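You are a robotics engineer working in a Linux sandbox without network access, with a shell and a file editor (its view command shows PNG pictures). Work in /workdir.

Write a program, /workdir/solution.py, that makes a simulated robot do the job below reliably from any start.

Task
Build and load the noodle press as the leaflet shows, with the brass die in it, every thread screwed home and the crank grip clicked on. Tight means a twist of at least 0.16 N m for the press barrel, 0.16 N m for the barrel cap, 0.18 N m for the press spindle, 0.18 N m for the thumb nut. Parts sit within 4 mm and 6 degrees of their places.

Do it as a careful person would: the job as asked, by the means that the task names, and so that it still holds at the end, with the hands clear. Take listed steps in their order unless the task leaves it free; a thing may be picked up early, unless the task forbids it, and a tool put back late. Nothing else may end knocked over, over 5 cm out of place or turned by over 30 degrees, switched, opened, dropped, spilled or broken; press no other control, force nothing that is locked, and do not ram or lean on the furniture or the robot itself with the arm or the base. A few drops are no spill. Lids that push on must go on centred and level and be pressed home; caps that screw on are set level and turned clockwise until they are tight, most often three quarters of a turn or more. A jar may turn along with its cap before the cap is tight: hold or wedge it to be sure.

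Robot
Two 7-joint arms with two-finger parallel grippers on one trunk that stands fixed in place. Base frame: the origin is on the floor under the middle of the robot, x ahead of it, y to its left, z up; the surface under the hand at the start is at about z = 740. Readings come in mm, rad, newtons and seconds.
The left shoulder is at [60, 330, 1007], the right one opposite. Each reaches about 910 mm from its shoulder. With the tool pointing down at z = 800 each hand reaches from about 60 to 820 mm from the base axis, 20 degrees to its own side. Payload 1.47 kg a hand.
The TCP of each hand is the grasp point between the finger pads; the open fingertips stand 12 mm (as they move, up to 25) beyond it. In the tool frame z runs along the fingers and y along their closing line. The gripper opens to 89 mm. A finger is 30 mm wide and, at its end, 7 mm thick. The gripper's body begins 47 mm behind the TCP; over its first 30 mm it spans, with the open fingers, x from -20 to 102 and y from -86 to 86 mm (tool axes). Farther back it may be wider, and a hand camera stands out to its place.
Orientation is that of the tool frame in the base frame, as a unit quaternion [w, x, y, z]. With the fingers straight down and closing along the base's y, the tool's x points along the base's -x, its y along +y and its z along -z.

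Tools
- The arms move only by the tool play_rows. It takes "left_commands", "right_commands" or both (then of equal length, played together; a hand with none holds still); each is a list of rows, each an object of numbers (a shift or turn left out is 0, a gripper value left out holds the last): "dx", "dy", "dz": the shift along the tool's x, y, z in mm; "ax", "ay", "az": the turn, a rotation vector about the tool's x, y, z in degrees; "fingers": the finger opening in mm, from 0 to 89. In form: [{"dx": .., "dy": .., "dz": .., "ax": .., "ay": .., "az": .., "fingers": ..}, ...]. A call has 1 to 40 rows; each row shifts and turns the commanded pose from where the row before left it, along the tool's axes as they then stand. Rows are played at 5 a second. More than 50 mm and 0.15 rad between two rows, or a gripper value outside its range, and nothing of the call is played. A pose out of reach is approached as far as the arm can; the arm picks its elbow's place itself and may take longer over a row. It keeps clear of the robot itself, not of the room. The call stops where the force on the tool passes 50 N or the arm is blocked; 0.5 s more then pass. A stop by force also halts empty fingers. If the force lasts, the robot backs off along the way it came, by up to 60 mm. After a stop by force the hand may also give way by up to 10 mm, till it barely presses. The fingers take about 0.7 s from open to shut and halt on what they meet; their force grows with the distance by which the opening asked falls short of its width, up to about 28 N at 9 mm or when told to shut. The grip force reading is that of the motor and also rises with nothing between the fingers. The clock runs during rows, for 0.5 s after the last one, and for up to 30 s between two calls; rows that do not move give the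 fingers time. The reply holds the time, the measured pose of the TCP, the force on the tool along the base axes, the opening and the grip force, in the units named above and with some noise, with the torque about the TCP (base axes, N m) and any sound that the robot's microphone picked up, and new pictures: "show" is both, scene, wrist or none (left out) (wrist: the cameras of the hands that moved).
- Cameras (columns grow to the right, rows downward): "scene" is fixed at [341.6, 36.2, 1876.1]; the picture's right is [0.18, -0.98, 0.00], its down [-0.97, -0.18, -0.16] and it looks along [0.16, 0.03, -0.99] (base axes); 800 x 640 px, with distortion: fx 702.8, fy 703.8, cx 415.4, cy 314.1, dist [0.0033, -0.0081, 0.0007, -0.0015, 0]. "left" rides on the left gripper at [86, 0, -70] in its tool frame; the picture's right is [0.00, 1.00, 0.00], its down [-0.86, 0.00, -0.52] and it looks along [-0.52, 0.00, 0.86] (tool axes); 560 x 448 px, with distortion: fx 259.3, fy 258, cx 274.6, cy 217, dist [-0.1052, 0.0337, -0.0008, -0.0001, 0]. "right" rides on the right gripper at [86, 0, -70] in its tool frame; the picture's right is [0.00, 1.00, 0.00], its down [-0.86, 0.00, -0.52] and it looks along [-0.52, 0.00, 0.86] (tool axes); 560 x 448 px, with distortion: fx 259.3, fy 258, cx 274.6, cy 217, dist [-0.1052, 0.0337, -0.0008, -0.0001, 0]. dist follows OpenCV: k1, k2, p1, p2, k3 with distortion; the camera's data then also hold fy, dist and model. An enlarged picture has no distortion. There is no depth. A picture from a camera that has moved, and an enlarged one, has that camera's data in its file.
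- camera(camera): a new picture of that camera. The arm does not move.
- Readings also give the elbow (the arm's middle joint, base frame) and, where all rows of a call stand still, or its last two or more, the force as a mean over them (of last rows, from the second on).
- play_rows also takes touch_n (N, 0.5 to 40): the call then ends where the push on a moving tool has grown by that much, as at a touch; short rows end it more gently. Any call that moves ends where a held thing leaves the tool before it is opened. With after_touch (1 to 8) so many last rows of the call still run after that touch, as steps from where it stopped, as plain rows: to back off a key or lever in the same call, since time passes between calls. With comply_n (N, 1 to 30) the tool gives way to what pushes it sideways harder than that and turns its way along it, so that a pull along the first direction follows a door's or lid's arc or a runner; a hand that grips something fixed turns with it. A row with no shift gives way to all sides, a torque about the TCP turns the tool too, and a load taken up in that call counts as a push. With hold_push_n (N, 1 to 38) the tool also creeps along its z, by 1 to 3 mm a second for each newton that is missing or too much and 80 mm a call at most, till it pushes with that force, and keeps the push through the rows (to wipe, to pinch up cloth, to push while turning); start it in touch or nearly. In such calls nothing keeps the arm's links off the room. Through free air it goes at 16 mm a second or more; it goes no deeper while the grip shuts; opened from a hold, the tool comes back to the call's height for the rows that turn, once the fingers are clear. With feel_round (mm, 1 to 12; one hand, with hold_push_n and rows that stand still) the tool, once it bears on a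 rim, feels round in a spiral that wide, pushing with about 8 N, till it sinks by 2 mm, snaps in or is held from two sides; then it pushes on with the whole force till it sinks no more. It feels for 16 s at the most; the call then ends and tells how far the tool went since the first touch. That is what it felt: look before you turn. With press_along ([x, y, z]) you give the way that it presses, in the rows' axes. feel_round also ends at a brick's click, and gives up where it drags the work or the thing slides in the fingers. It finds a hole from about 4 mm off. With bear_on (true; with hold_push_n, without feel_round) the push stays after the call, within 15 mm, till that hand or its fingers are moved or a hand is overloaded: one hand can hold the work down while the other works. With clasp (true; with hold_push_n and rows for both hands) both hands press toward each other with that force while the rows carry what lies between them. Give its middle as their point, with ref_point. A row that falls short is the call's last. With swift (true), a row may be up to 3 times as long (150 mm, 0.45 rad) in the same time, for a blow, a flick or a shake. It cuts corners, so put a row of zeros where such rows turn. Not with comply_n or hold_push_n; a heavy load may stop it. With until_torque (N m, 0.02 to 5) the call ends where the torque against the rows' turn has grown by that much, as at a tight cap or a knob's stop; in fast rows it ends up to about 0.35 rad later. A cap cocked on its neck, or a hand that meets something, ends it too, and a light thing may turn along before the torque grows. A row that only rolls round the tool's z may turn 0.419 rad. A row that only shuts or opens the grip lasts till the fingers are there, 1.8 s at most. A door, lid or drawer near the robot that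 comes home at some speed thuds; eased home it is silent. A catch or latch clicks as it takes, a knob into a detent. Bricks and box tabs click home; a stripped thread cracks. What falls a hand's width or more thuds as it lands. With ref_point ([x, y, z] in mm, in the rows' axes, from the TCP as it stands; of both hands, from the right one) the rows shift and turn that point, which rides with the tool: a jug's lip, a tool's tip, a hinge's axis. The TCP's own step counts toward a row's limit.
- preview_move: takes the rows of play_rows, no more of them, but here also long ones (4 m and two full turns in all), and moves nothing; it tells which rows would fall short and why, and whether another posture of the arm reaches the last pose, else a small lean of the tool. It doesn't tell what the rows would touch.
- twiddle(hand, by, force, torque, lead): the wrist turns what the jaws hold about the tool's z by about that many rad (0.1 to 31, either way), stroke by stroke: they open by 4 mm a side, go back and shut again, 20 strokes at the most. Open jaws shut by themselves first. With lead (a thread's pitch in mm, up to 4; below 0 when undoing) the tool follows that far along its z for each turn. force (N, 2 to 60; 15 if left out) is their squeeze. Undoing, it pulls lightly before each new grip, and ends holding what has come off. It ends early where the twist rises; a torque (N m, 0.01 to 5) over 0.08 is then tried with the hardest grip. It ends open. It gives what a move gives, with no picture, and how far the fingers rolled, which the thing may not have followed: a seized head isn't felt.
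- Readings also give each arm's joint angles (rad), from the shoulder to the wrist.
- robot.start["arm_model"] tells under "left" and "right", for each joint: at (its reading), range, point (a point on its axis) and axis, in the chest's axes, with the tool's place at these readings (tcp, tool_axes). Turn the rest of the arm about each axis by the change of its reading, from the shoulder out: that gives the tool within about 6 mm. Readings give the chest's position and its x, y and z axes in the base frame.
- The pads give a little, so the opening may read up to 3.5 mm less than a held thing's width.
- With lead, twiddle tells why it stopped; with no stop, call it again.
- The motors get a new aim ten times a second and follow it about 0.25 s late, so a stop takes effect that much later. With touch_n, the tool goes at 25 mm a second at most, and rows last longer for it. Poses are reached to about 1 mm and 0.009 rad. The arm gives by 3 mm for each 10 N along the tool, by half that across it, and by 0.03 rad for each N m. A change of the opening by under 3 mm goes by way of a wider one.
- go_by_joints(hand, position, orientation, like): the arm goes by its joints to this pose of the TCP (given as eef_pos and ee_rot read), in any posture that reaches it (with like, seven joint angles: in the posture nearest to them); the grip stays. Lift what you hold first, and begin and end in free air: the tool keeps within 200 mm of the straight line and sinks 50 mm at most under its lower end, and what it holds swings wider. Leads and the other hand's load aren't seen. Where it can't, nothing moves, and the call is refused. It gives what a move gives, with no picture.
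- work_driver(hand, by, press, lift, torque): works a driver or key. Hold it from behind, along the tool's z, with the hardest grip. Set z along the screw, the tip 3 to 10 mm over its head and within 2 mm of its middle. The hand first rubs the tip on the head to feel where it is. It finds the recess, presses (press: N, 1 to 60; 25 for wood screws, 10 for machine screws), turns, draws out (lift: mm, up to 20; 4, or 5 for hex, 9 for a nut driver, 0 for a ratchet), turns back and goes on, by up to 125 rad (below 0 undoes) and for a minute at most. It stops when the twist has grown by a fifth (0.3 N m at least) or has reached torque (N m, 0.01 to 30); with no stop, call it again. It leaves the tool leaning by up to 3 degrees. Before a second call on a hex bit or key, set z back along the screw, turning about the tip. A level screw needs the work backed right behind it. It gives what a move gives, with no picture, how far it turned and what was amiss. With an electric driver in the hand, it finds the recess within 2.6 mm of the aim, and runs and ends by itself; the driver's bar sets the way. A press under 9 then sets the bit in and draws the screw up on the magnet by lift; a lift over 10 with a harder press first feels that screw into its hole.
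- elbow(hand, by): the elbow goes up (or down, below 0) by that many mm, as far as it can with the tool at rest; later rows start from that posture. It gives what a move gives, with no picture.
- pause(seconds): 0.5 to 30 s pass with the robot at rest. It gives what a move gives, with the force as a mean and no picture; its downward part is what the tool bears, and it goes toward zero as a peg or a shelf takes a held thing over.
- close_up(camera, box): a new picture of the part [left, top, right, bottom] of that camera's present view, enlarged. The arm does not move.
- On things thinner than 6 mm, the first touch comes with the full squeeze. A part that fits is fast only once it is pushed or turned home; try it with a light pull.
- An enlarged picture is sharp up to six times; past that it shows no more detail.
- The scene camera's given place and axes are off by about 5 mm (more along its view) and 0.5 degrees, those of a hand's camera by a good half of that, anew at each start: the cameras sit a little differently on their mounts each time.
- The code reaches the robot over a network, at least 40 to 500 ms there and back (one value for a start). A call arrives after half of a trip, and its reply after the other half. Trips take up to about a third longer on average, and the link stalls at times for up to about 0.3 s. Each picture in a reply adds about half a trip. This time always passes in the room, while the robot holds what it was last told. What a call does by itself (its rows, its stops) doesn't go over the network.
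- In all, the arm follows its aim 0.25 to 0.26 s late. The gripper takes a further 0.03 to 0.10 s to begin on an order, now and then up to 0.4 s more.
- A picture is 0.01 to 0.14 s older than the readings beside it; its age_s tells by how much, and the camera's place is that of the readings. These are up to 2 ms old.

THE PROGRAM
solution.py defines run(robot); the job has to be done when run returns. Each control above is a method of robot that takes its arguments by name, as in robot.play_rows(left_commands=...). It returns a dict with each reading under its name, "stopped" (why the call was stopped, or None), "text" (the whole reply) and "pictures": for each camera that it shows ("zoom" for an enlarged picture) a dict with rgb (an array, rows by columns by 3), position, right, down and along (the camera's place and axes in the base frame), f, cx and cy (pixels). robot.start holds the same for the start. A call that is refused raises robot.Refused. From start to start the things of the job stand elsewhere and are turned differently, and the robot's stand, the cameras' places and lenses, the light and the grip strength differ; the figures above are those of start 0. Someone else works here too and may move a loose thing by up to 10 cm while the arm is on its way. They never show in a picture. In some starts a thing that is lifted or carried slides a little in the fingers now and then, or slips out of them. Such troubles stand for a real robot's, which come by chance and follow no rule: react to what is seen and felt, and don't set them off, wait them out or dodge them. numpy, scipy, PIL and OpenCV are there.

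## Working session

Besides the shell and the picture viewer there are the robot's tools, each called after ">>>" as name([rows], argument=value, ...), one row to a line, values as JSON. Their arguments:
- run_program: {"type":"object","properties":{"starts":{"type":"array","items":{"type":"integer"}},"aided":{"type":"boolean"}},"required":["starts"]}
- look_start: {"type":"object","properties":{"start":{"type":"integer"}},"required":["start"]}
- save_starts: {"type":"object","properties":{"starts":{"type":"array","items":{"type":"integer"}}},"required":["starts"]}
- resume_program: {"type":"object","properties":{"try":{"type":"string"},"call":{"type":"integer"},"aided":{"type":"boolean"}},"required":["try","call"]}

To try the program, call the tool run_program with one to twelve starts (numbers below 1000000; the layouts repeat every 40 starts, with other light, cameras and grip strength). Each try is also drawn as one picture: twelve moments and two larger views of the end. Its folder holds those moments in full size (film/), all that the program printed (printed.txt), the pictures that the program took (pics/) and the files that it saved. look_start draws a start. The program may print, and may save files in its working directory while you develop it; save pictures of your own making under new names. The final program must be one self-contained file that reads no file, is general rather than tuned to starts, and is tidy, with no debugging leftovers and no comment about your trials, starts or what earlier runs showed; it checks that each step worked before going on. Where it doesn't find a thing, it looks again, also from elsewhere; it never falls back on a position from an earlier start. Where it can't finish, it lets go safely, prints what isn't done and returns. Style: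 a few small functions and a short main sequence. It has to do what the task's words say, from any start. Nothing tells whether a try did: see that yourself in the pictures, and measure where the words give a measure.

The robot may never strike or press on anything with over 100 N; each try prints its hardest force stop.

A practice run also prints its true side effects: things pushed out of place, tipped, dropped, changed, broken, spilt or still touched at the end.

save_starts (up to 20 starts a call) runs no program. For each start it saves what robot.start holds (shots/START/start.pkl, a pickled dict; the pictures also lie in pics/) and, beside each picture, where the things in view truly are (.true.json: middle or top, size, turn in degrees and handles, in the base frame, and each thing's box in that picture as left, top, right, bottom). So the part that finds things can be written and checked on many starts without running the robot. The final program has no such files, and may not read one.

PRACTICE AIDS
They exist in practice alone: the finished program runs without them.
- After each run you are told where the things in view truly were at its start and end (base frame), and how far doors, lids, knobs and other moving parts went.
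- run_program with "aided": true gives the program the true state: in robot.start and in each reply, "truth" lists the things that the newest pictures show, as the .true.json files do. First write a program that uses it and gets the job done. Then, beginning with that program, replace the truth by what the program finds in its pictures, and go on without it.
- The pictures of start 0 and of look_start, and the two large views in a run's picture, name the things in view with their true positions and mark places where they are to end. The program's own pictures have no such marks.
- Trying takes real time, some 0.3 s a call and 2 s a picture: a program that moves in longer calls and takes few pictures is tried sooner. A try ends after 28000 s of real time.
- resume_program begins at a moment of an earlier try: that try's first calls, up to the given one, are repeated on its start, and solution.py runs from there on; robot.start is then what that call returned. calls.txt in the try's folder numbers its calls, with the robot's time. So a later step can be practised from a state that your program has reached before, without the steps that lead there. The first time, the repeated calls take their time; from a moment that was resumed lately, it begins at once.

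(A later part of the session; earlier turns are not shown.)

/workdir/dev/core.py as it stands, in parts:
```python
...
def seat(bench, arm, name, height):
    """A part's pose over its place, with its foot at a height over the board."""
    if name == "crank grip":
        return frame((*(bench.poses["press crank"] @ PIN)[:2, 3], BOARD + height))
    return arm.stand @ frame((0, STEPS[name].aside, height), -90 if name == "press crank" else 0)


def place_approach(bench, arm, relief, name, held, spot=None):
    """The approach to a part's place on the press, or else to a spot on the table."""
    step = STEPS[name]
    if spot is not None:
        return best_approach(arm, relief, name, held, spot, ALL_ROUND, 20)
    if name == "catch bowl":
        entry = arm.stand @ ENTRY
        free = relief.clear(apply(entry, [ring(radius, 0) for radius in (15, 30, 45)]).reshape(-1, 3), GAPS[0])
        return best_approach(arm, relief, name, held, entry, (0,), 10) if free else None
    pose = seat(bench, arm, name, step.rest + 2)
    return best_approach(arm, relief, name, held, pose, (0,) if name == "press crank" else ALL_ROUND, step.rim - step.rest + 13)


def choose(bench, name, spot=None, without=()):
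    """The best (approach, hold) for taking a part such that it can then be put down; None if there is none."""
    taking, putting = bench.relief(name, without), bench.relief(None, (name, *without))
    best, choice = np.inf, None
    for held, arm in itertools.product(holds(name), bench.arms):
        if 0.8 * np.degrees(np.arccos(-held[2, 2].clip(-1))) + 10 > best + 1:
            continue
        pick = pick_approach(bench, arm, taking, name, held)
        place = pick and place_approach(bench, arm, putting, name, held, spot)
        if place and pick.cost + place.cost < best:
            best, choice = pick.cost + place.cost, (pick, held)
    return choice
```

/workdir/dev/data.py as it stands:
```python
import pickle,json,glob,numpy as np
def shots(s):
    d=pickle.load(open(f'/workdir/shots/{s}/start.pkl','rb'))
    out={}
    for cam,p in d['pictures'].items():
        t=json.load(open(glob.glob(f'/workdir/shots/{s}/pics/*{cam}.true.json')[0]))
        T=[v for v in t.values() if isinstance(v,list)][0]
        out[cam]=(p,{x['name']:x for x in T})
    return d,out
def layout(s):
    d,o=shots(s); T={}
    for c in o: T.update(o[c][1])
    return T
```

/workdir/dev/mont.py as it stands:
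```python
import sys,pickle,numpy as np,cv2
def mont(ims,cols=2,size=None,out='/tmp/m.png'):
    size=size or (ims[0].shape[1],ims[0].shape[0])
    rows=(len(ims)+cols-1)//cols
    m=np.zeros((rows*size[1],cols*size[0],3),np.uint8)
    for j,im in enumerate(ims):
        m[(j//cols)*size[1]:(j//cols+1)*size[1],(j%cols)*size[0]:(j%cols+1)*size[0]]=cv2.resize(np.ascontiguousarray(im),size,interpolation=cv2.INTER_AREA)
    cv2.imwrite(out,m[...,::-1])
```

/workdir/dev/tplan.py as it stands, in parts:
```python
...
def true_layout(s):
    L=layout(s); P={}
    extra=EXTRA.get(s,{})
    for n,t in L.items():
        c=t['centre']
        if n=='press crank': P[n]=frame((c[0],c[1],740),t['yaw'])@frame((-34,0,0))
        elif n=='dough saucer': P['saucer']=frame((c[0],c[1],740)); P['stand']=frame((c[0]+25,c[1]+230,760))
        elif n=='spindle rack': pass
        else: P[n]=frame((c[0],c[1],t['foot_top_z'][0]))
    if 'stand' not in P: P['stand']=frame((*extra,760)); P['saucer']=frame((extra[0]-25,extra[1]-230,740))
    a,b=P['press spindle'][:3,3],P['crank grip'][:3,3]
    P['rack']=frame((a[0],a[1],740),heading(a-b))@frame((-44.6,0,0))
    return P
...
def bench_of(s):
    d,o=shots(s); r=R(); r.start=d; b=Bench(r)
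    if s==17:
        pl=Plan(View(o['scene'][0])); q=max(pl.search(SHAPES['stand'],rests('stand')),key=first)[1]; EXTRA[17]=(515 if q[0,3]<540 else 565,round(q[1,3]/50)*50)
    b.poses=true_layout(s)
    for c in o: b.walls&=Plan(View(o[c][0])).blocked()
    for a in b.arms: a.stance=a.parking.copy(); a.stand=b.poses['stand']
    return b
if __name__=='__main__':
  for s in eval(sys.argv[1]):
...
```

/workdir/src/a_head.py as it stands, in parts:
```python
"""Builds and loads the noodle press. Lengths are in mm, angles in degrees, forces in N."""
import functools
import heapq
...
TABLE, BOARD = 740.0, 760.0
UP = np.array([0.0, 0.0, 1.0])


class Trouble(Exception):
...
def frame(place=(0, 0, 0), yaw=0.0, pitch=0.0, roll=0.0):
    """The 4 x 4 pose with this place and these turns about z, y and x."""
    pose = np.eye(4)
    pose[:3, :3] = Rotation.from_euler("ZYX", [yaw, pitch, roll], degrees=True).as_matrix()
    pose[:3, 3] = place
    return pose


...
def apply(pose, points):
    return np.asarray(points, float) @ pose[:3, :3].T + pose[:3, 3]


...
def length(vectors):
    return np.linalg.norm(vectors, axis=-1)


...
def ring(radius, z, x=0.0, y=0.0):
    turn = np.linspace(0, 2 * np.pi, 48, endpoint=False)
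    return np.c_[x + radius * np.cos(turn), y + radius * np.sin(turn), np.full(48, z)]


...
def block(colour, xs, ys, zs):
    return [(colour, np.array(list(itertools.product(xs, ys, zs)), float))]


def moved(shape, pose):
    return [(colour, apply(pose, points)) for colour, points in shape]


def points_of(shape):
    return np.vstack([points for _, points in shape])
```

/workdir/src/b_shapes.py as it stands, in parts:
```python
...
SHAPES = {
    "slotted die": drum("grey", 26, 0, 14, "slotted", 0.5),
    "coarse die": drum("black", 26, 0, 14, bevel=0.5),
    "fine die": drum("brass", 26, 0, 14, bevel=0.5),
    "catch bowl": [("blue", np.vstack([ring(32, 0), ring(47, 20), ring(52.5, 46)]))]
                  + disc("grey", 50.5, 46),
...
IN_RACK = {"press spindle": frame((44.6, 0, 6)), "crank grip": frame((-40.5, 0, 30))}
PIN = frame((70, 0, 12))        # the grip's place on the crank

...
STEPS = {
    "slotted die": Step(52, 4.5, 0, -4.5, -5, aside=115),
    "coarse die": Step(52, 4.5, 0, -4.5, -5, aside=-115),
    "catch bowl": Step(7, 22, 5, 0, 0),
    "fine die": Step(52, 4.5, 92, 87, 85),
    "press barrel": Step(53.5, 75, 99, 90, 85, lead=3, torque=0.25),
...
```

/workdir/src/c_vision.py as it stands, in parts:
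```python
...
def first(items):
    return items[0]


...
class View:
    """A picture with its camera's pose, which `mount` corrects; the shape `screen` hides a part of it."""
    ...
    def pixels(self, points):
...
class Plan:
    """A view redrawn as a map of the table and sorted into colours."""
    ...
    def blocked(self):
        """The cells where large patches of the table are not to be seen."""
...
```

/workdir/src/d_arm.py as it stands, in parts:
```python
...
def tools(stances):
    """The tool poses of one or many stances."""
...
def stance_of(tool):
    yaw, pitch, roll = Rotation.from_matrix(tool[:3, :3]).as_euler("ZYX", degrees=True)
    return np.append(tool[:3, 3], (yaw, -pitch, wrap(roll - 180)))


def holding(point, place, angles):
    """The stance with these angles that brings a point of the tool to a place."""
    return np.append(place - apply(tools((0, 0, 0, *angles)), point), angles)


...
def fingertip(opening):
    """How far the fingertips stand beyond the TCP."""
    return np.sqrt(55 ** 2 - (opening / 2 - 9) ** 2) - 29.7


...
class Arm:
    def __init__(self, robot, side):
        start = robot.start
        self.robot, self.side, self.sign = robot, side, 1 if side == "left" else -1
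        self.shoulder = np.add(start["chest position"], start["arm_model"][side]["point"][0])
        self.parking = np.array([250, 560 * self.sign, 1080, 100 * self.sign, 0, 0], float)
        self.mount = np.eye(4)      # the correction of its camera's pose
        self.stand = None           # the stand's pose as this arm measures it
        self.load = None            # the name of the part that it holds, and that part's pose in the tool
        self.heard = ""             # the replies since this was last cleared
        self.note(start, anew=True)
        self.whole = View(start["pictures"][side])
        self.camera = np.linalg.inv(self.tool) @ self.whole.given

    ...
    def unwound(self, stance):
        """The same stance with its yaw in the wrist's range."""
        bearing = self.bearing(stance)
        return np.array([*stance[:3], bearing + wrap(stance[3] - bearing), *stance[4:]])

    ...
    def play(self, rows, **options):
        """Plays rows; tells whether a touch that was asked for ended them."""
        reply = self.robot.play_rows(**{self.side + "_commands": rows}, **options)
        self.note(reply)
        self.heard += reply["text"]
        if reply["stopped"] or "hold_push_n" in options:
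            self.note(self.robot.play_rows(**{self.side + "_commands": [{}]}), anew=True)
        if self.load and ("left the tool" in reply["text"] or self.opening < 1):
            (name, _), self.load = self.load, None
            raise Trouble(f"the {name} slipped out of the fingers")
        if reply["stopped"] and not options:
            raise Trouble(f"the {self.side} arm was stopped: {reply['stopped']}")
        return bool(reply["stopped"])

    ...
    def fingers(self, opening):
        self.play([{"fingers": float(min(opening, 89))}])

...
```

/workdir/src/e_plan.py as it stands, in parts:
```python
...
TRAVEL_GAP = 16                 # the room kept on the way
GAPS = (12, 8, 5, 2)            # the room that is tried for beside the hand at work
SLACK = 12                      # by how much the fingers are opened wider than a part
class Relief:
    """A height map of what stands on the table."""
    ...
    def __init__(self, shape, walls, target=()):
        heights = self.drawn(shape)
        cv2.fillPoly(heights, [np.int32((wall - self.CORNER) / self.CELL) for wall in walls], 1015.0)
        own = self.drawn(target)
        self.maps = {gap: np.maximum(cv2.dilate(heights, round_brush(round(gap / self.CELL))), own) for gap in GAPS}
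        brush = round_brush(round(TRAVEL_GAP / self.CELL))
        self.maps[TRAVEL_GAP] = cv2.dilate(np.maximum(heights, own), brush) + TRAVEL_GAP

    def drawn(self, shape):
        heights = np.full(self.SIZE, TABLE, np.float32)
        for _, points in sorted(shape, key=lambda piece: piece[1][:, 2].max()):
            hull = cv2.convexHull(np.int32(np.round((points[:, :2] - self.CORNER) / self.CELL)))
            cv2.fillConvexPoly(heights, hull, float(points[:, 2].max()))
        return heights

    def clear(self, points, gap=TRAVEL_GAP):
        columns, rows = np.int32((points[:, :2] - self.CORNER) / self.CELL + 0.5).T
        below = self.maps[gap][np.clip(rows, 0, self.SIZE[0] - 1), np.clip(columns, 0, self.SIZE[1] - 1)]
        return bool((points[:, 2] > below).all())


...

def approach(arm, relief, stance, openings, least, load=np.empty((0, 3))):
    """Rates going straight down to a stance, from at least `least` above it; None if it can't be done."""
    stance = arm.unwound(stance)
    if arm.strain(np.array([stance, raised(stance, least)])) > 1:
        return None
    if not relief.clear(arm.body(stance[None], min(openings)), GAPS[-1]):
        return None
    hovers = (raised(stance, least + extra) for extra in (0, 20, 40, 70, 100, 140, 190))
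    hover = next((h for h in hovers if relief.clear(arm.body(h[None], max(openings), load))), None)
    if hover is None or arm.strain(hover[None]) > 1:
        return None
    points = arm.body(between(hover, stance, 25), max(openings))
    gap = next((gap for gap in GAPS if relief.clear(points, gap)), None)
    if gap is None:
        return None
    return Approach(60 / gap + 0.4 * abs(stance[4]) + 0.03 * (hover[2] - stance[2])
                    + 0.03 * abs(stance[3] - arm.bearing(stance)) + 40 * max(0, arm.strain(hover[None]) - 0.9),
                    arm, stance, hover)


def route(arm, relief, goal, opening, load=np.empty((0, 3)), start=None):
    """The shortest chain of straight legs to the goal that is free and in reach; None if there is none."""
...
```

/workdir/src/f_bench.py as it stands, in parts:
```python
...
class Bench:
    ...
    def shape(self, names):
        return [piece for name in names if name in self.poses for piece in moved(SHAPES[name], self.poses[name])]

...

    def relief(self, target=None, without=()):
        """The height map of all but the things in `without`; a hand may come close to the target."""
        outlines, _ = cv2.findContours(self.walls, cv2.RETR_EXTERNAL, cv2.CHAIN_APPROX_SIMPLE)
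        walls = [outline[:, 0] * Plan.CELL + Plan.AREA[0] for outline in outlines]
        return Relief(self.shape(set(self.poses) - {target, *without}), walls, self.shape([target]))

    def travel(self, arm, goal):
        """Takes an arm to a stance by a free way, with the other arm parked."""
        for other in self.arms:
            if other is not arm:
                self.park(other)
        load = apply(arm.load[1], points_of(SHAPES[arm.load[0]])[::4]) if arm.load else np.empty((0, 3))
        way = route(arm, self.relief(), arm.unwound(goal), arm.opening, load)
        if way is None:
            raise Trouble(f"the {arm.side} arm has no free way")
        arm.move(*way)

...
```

```bash
cd /workdir; python - <<'E'
p='src/e_plan.py'; s=open(p).read()
s=s.replace('''        self.maps[TRAVEL_GAP] = cv2.dilate(np.maximum(heights, own), brush) + TRAVEL_GAP
''','''        self.maps[TRAVEL_GAP] = cv2.dilate(heights, brush) + TRAVEL_GAP
''')
open(p,'w').write(s)

p='src/f_bench.py'; s=open(p).read()
s=s.replace('''    def relief(self, target=None, without=()):
        """The height map of all but the things in `without`; a hand may come close to the target."""''','''    def relief(self, target=None):
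        """The height map of the table, in which a hand may come close to the target, or reach into the bowl."""''')
s=s.replace("self.shape(set(self.poses) - {target, *without}), walls, self.shape([target]))","self.shape(set(self.poses) - {target}), walls, self.shape({target} - {BOWL}))")
s=s.replace('''        load = apply(arm.load[1], points_of(SHAPES[arm.load[0]])[::4]) if arm.load else np.empty((0, 3))
        way = route(arm, self.relief(), arm.unwound(goal), arm.opening, load)
''','''        way = route(arm, self.relief(), arm.unwound(goal), arm.opening, arm.load.points() if arm.load else NOTHING)
''')
open(p,'w').write(s)

p='src/d_arm.py'; s=open(p).read()
s=s.replace('''            (name, _), self.load = self.load, None
''','''            name, self.load = self.load.name, None
''').replace("# the name of the part that it holds, and that part's pose in the tool","# its hold on a part")
open(p,'w').write(s)
p='src/b_shapes.py'; s=open(p).read()
s=s.replace('''PIN = frame(''','''BOWL, CRANK, GRIP = "catch bowl", "press crank", "crank grip"
PIN = frame(''')
open(p,'w').write(s)
p='src/a_head.py'; s=open(p).read()
s=s.replace('''UP = np.array([0.0, 0.0, 1.0])
''','''UP = np.array([0.0, 0.0, 1.0])
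NOTHING = np.empty((0, 3))
''').replace("import functools","import copy\nimport functools")
open(p,'w').write(s)
E
sed -i 's/load=np.empty((0, 3))/load=NOTHING/' src/*.py
cat > src/g_grasp.py <<'E'
# ---------------------------------------------------------------- choosing grasps

ALL_ROUND = range(0, 360, 15)
ENTRY = frame((-105, 0, 16))    # from here the bowl is carried in under the bridge


@dataclass
class Hold:
    """A way to hold a part: its pose in the tool's frame, and its width between the fingers."""
    name: str
    pose: np.ndarray
    width: float

    def points(self):
        return apply(self.pose, points_of(SHAPES[self.name])[::4])

    def stance(self, pose):
        """The stance that has the part at this pose."""
        return stance_of(pose @ np.linalg.inv(self.pose))


def pinches(name, place, width, yaws):
    """Holds on an upright round piece of a part, with the fingertips down to `place`."""
    for tilt, yaw in itertools.product((0, 15, -15, 30, 45), yaws):
        back = np.clip(0.3 * tilt, -8, 8)
        rise = (15 - abs(back)) * np.sin(np.radians(abs(tilt)))
        stance = holding((-back, 0, fingertip(width)), place + rise * UP, (yaw, tilt, 0))
        yield Hold(name, np.linalg.inv(tools(stance)), width)


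def holds(name, any_end=False):
    """The ways to hold a part; with `any_end` the crank may also be taken by its pin."""
    step = STEPS[name]
    if name == BOWL:
        rim = [holding((0, 0, 1), (-51.5, 0, 46), angles) for angles in ((-90, 0, 13), (90, 0, -13))]
        return [Hold(name, np.linalg.inv(tools(stance)), step.width) for stance in rim]
    found = list(pinches(name, step.bite * UP, step.width, (0, 180) if name == CRANK else (0,)))
    if name == CRANK and any_end:
        found += pinches(name, PIN[:3, 3] + 6 * UP, 8, range(0, 360, 30))
    return found


def best_approach(arm, relief, hold, pose, turns, lift):
    """The best approach that has a held part at a pose, or at that pose turned about its own axis."""
    openings, load = (hold.width + 4, hold.width + SLACK), hold.points()
    options = [approach(arm, relief, hold.stance(pose @ frame(yaw=turn)), openings, lift, load) for turn in turns]
    return min(filter(None, options), key=cost, default=None)


def pick_approach(bench, arm, relief, hold):
    pose = bench.poses[hold.name]
    fingertips = apply(pose @ np.linalg.inv(hold.pose), (0, 0, fingertip(hold.width)))
    lift = points_of(bench.shape([hold.name]))[:, 2].max() - fingertips[2] + 30
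    return best_approach(arm, relief, hold, pose, (0,) if hold.name == CRANK else ALL_ROUND, lift)


def seat(bench, arm, name, height):
    """A part's pose over its place, with its foot at a height over the board."""
    if name == GRIP:
        return frame((*(bench.poses[CRANK] @ PIN)[:2, 3], BOARD + height))
    return arm.stand @ frame((0, STEPS[name].aside, height), -90 if name == CRANK else 0)


def place_approach(bench, arm, relief, hold, spot=None):
    """The approach to a part's place on the press, or else to a spot on the table."""
    step = STEPS[hold.name]
    if spot is not None:
        return best_approach(arm, relief, hold, spot, ALL_ROUND, 20)
    if hold.name == BOWL:
        entry = arm.stand @ ENTRY
        free = relief.clear(apply(entry, np.vstack([ring(radius, 0) for radius in (10, 25, 40)])), GAPS[0])
        return best_approach(arm, relief, hold, entry, (0,), 10) if free else None
    pose = seat(bench, arm, hold.name, step.rest + 2)
    return best_approach(arm, relief, hold, pose, (0,) if hold.name == CRANK else ALL_ROUND, step.rim - step.rest + 15)


def choose(bench, name, spot=None):
    """The best (approach, hold) for taking a part such that it can then be put down; None if there is none."""
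    relief, options = bench.relief(name), []
    for hold, arm in itertools.product(holds(name, spot is not None), bench.arms):
        pick = pick_approach(bench, arm, relief, hold)
        place = pick and place_approach(bench, arm, relief, hold, spot)
        if place:
            options.append((pick.cost + place.cost, pick, hold))
    return min(options, key=first)[1:] if options else None


def spare_spots(bench, name):
    """Free spots on the table for a part, the roomiest and handiest first."""
    taken = bench.shape(set(bench.poses) - {name})
    if BOWL not in bench.fitted:
        taken += moved(block("", (-280, 0), (-70, 70), (0, 1)), bench.poses["stand"])
    room = Relief.CELL * cv2.distanceTransform(np.uint8(Relief.drawn(taken) == TABLE), cv2.DIST_L2, 5)
    radius, spots = length(points_of(SHAPES[name])[:, :2]).max(), []
    for x, y in itertools.product(range(280, 660, 30), range(-450, 451, 30)):
        column, line = np.int32(((x, y) - Relief.CORNER) / Relief.CELL)
        spare = room[line, column] - radius
        if spare > 15:
            spots.append((min(spare, 70) - 0.1 * np.hypot(x - 380, y), frame((x, y, TABLE))))
    return [spot for _, spot in sorted(spots, key=first, reverse=True)[:40:4]]


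def in_the_way(bench, name):
    """The parts that must be set aside so that this one can be fitted in its turn; it may be itself."""
    order, future = list(STEPS), copy.copy(bench)
    future.poses = dict(bench.poses)
    for done in order[:order.index(name)]:
        if done not in bench.fitted:
            future.poses[done] = seat(future, bench.arms[0], done, STEPS[done].seat)
    poses = future.poses

    def works(without):
        future.poses = {thing: poses[thing] for thing in poses if thing not in without}
        return choose(future, name) is not None

    others = set(order[order.index(name) + 1:]) - {"press spindle"}
    if works(()):
        return []
    if not works(others):
        return [name]
    for other in sorted(others):
        if works(others - {other}):
            others.remove(other)
    return sorted(others)


E
python - <<'E'
p='/workdir/src/e_plan.py'; s=open(p).read()
s=s.replace('''    def drawn(self, shape):
        heights = np.full(self.SIZE, TABLE, np.float32)''','''    @classmethod
    def drawn(cls, shape):
        heights = np.full(cls.SIZE, TABLE, np.float32)''').replace("np.round((points[:, :2] - self.CORNER) / self.CELL)","np.round((points[:, :2] - cls.CORNER) / cls.CELL)")
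open(p,'w').write(s)
p='/workdir/dev/tplan.py'; s=open(p).read()
s=s[:s.index("if __name__")]+'''def do(b,n,spot,out):
    ch=choose(b,n,spot)
    if not ch: return False
    pick,hold=ch; arm=pick.arm
    w1=route(arm,b.relief(),pick.hover,hold.width+SLACK)
    del b.poses[n]; rel=b.relief(); place=place_approach(b,arm,rel,hold,spot)
    w2=route(arm,rel,place.hover,hold.width,hold.points(),pick.hover)
    b.poses[n]=tools(place.stance)@hold.pose if spot is not None else seat(b,arm,n,STEPS[n].seat)
    w3=route(arm,b.relief(),arm.parking,hold.width+SLACK,start=place.hover); b.racked.discard(n)
    out.append(f"{n.split()[-1][:4]} {arm.side[0]}{pick.stance[4]+.01:.0f}/{pick.cost:.0f}+{place.cost:.0f}"+('' if w1 else ' NOWAY1')+('' if w2 else ' NOWAY2')+('' if w3 else ' NOWAY3')+('' if spot is None else f' ->{spot[:2,3]} w{hold.width}'))
    return True
def room(b,n,out):
    for o in in_the_way(b,n):
        if not any(do(b,o,sp,out) for sp in spare_spots(b,o)): out.append(f'**cannot stage {o}**')
if __name__=='__main__':
  for s in eval(sys.argv[1]):
    b=bench_of(s); t0=time.time(); out=[]
    for n,st in STEPS.items():
        if n=='press barrel':
            for m in list(STEPS)[5:]: room(b,m,out)
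        room(b,n,out)
        if not do(b,n,None,out):
            rel=b.relief(n); pk=[a.side[0] for a in b.arms if any(pick_approach(b,a,rel,h) for h in holds(n))]
            pl=[a.side[0] for a in b.arms if any(place_approach(b,a,rel,h) for h in holds(n))]
            out.append(f"**{n} FAIL at {b.poses[n][:2,3]} pick{pk} place{pl}**")
        b.poses[n]=seat(b,b.arms[0],n,st.seat); b.fitted.append(n); b.racked.discard(n)
    print(s,b.poses['stand'][:2,3],round(time.time()-t0),'|'.join(out),flush=True)
'''
open(p,'w').write(s)
E
bash dev/build.sh; cd dev; export OMP_NUM_THREADS=1; (python tplan.py "range(10)" > /tmp/a.txt 2>&1 &  python tplan.py "range(10,20)" > /tmp/b.txt 2>&1; wait); cat /tmp/a.txt /tmp/b.txt
```

```text
0 [515.  50.] 35 die l15/14+16|die l-15/15+17|bowl r0/7+6|die l0/6+6|barr l0/7+6|doug l0/6+7|pist r0/7+6|cap r45/26+24|spin l0/9+6|cran r0/7+13|nut l15/17+12|grip r15/16+15
1 [515. -50.] 43 die l15/12+16|die l-15/12+23|barr l0/7+6 ->[520. 240.] w53.5|bowl l0/7+6|die l0/6+6|barr l0/7+6|doug r0/6+7|pist r15/15+12|cap r0/8+6|spin r0/9+6|cran r0/10+11|nut r0/9+6|grip r15/15+15
2 [565. 100.] 39 die l0/6+19|die l0/7+17|bowl r0/7+8|die l-15/19+12|nut l30/22+18 ->[370.   0.] w29|barr l0/7+6|doug r15/12+13|pist l0/10+6|cap l0/7+6|spin r15/13+13|cran r15/16+20|nut l0/6+7|grip r15/13+16
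3 [ 515. -100.] 47 die l0/6+19|die r0/8+19|doug l0/7+6 ->[520. 150.] w44.5|bowl l0/7+6|die l0/7+6|cran r15/16+12 ->[280. -90.] w8|barr r0/7+6|doug r0/8+7|pist r-15/12+12|cap r0/7+6|spin r0/7+6|cran r0/8+12|nut r30/29+18|grip r0/10+6
4 [515.  50.] 30 die l15/13+16|die l-15/14+17|bowl r0/7+6|die l0/7+6|barr l0/7+6|doug l0/7+7|pist r0/6+6|cap r0/7+6|spin r15/15+12|cran l15/13+17|nut r0/6+9|grip r0/9+8
5 [515. -50.] 47 die l15/12+16|die r15/15+16|bowl l0/7+6|die l0/8+6|cran r0/8+6 ->[280.   0.] w8|**cannot stage thumb nut**|barr l0/7+6|doug l15/13+13|pist r0/6+6|cap r0/7+6|spin r0/10+6|cran r0/9+11|**cannot stage thumb nut**|**thumb nut FAIL at [795. -48.] pick[] place['l', 'r']**|grip r0/8+6
6 [ 515. -100.] 33 die l0/6+19|die r15/14+17|bowl l0/7+6|die l0/6+6|barr r0/7+6|doug l0/6+9|pist r0/6+6|cap r15/15+12|spin r0/7+6|cran r0/9+11|nut r30/19+18|grip r0/7+6
7 [515.   0.] 30 die l0/13+19|die l0/9+17|bowl l0/8+7|die r15/16+12|barr l0/7+6|doug r0/6+7|pist r0/6+6|cap r0/9+6|spin r0/7+6|cran r15/14+16|nut l15/20+12|grip r0/7+7
8 [515. -50.] 32 die l15/14+16|die l-15/12+23|bowl l0/7+6|die r0/8+6|barr l-15/18+14|doug r0/6+7|pist r0/6+6|cap r-15/20+12|spin r0/7+6|cran r0/11+11|nut r0/6+6|grip r0/7+6
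9 [515.   0.] 36 die r0/6+17|die l0/6+17|bowl l0/7+7|die l0/12+6|cran r0/9+6 ->[280. 120.] w8|barr l0/7+6|doug r30/20+19|pist l0/6+6|cap r0/7+6|spin r0/7+6|cran r0/8+12|nut r15/14+12|grip r0/7+7
10 [515. -50.] 43 die l-15/12+18|die l15/14+24|doug l0/7+6 ->[ 340. -210.] w44.5|bowl l0/7+6|die r30/19+18|barr l0/7+6|doug l0/6+7|pist r0/6+6|cap r0/7+6|spin r0/7+6|cran r0/13+11|nut l-15/16+16|grip r0/7+6
11 [565.   0.] 39 die l-15/18+18|die l0/6+20|doug r0/6+6 ->[370. 180.] w44.5|bowl l0/8+8|die l15/13+12|barr l0/7+6|doug r0/6+8|pist r0/6+7|cap r0/7+6|spin r15/14+12|cran r0/7+14|nut r30/22+18|grip r30/23+18
12 [565.   0.] 40 die l15/12+16|die l0/6+20|bowl r0/8+8|die l0/9+6|barr l30/22+18|doug r0/6+8|pist r15/14+12|cap r0/10+6|spin r0/11+8 NOWAY3|cran r15/18+18|nut r0/7+9|grip r0/13+9
13 [515. -50.] 41 die l15/12+16|die r15/12+16|bowl l0/7+6|die r0/10+6|cran r-15/21+12 ->[280.  30.] w8|barr l0/10+6|doug r0/7+7|pist r0/6+6|cap l0/10+6|spin r0/8+6|cran r0/8+11|nut r0/6+6|grip r0/7+6
14 [515. -50.] 32 die l15/12+16|die r15/12+16|bowl l0/7+6|die l0/10+6|cran r30/21+19 ->[280.   0.] w8|barr r15/14+12|doug r0/7+7|pist r0/6+6|cap r0/8+6|spin r0/7+6|cran r0/9+12|nut r0/7+6|grip r0/7+6
15 [565.   0.] 36 die l0/7+19|die l0/9+20|bowl l0/7+8|die l0/34+6|cran r15/15+12 ->[340. 120.] w8|barr l0/7+6|doug r30/23+19|pist r0/6+7|cap r0/7+6|spin r0/9+8 NOWAY3|cran l0/7+14|nut r0/6+9|grip r0/7+9
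16 [515.   0.] 36 die l0/7+19|die l0/7+17|bowl r0/7+7|die l0/9+6|barr r30/20+18|doug l0/13+7|pist r0/6+6|cap r0/7+6|spin r0/9+6|cran r0/9+14|nut r15/13+12|grip r0/7+7
17 [515.  50.] 36 die l15/12+16|die l-15/24+17|barr l0/7+6 ->[ 280. -180.] w53.5|bowl l0/7+7|die l15/13+12|barr l0/7+6|doug l0/7+7|pist r15/13+12|cap r0/7+6|spin r0/7+8|cran r0/10+13|nut r30/20+18|grip r0/7+8
18 [565. -50.] 31 die l15/12+16|die r15/15+16|bowl l0/7+8|die l0/8+6|cran r30/22+18 ->[340.   0.] w8|barr l15/17+12|doug r0/7+7|pist r0/6+6|cap r0/7+6|spin r0/10+7|cran r0/10+13|nut l15/16+13|grip r0/7+8
19 [ 565. -100.] 30 die l0/13+19|die r0/11+19|bowl l0/7+8|die l0/9+8|cran r30/21+19 ->[340.   0.] w8|barr l0/7+9|doug r0/7+7|pist r0/6+6|cap r30/20+18|spin r0/8+6|cran r0/9+12|nut r15/15+12|grip r0/7+7
```

```bash
cd /workdir/dev; python - <<'E'
from tplan import *
from mont import mont
ims=[]
for s in (5,2):
    b=bench_of(s); d,o=shots(s); ims.append(o['scene'][0]['rgb'])
    m=b.relief().maps[2]; im=np.uint8(np.clip((m-740)*1.5+(m>741)*40,0,255)); ims.append(np.dstack([np.rot90(im[100:800,80:560])[:,::-1]]*3))
mont(ims,2,(800,600))
E
```

```text
(no output)
```

View /tmp/m.png

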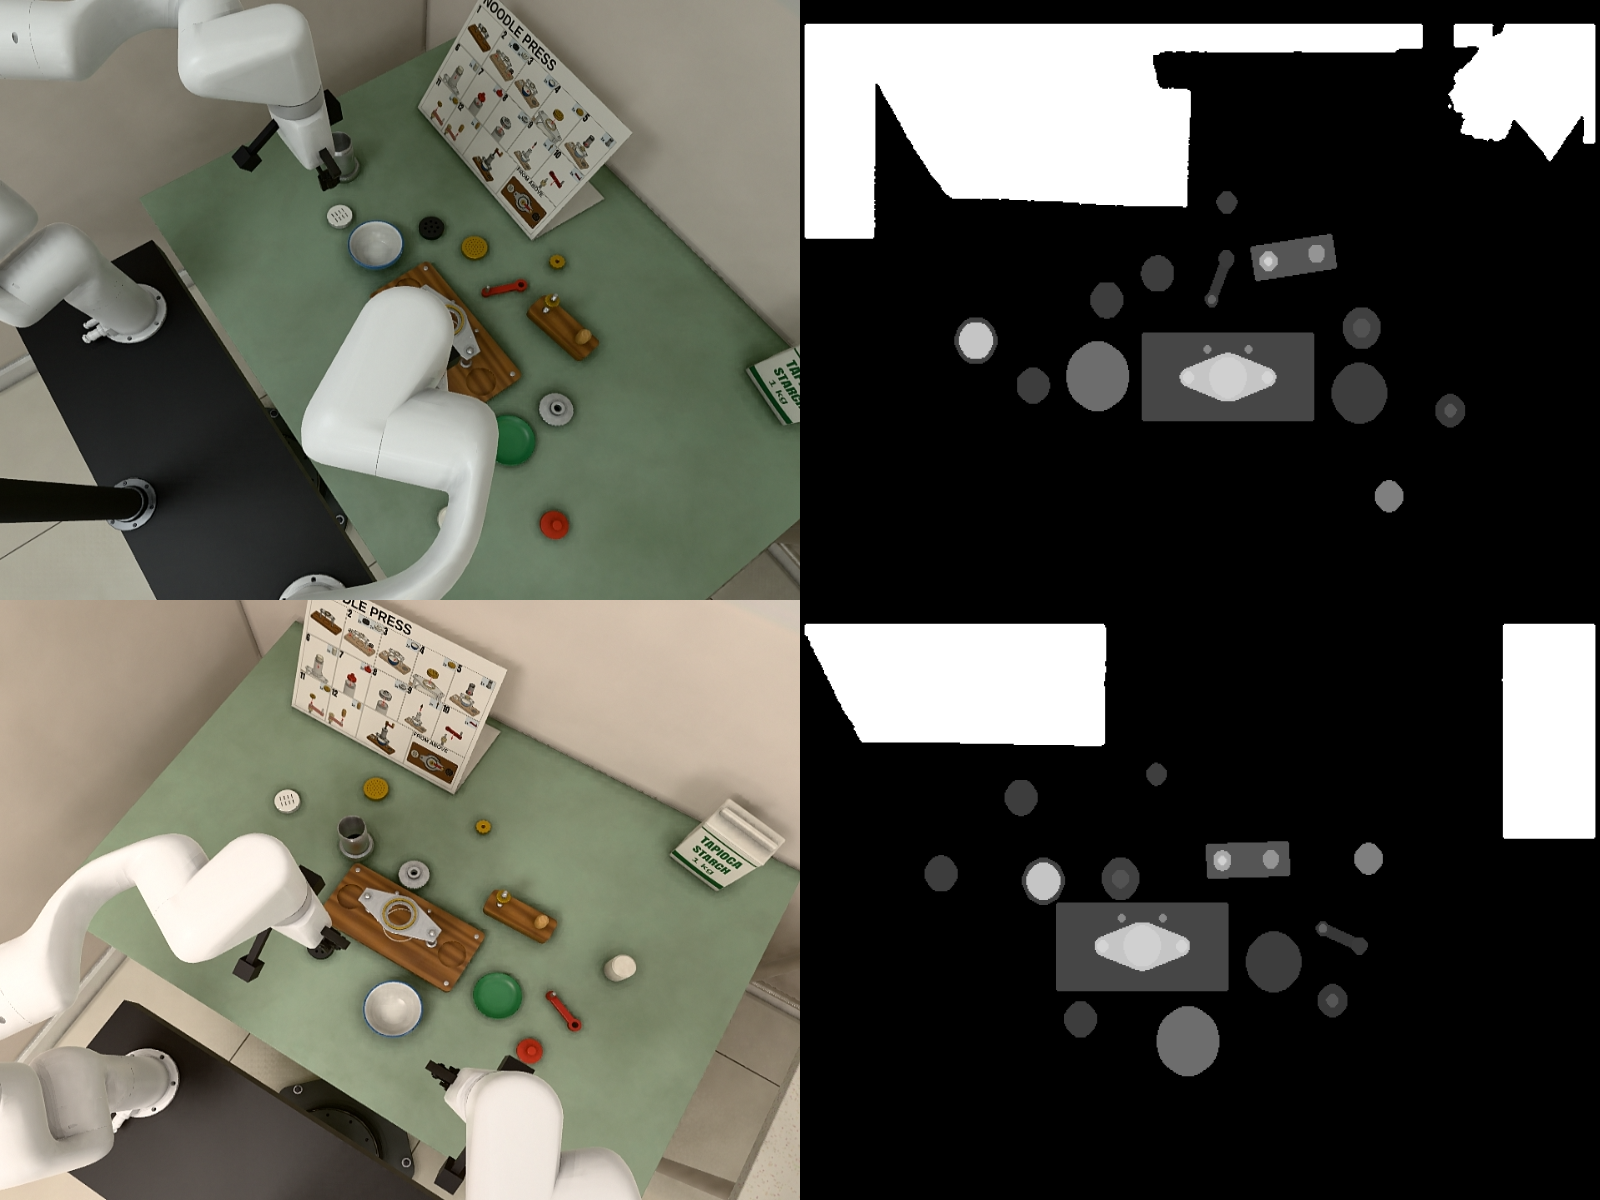

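```bash
cd /workdir/dev; python - <<'E'
from tplan import *
from mont import mont
ims=[]
for s in (2,5):
  d,o=shots(s)
  for c in o:
    pl=Plan(View(o[c][0])); b=pl.blocked(); ims.append(np.rot90(np.dstack([b*255,pl.colours['table']*120,pl.colours['seen']*80]))[:,::-1])
  for c in o: ims.append(o[c][0]['rgb'])
mont(ims,3,(560,400))
E
```

```text
(no output)
```

View /tmp/m.png

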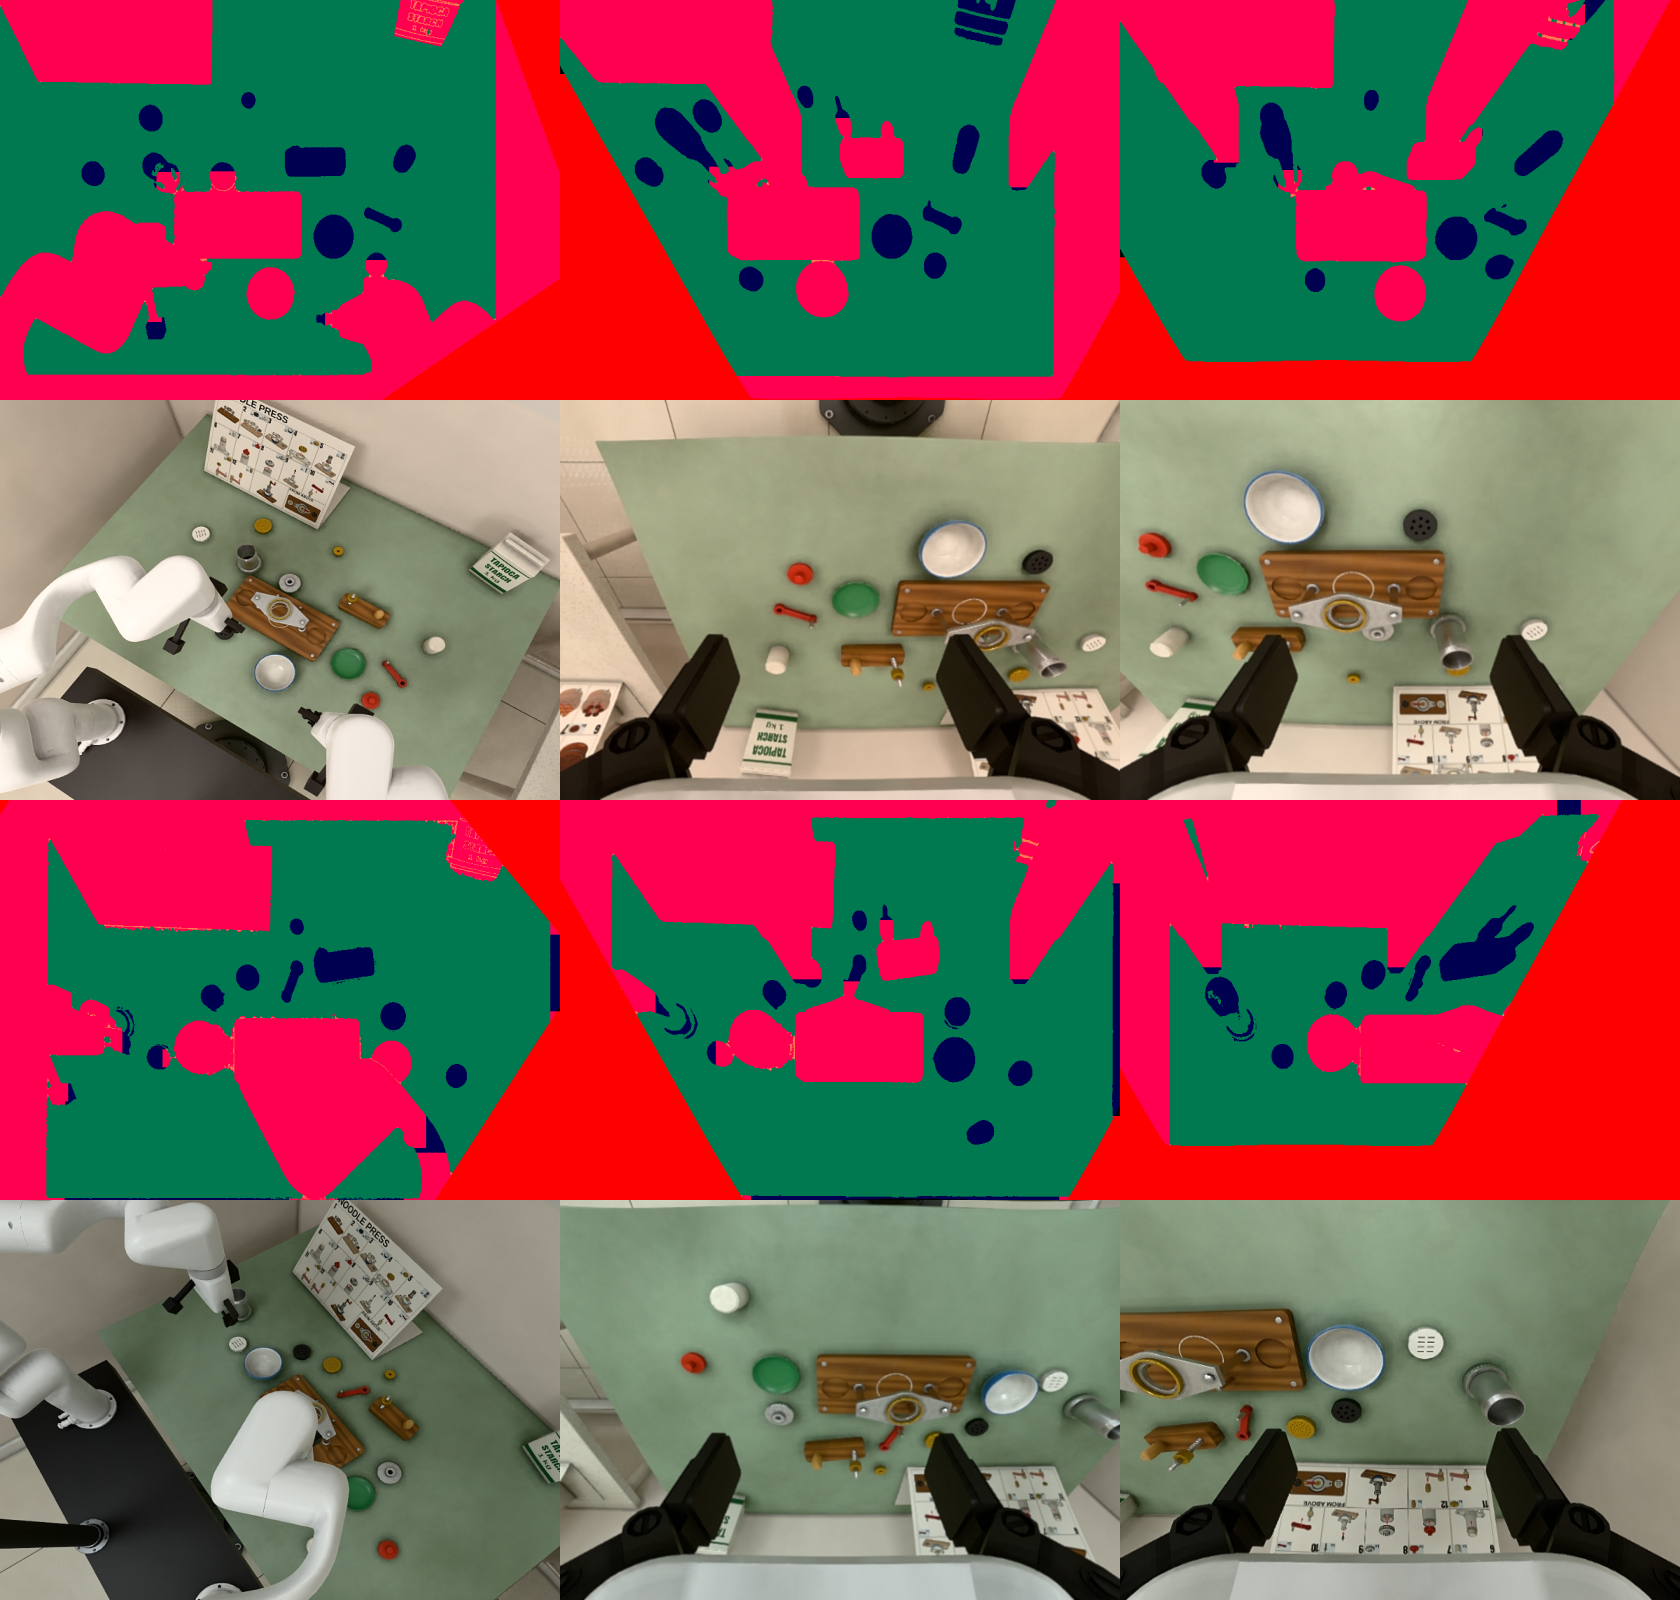

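```bash
cd /workdir/dev; python - <<'E'
from tplan import *
np.set_printoptions(precision=1)
def ray(v,u):
    r=least_squares(lambda t:v.pixels(np.array([t[0],t[1],740.]))-u,[800,100]).x; return v.pose[:3,3],np.append(r,740)
for s,foot,footl,top in ((2,(454,203),(293,114),(508,75)),(5,(533,254),(418,113),(632,140))):
    d,o=shots(s); v=View(o['scene'][0]); e,f=ray(v,np.array(foot)); _,fl=ray(v,np.array(footl)); _,t=ray(v,np.array(top))
    n=(fl-f)/length(fl-f); k=((f-e)@n)/((t-e)@n); T=e+k*(t-e); print(f,fl,T,T-f,(T-f)[2]/length((T-f)[:2]))
E
```

```text
[897.7 173.7 740. ] [895.1 589.5 740. ] [1066.8  174.7  968.9] [169.1   1.1 228.9] 1.3536631707313436
[790.6  27.4 740. ] [802.3 446.8 740. ] [938.7  23.2 997.7] [148.2  -4.2 257.7] 1.7386036436508123
```

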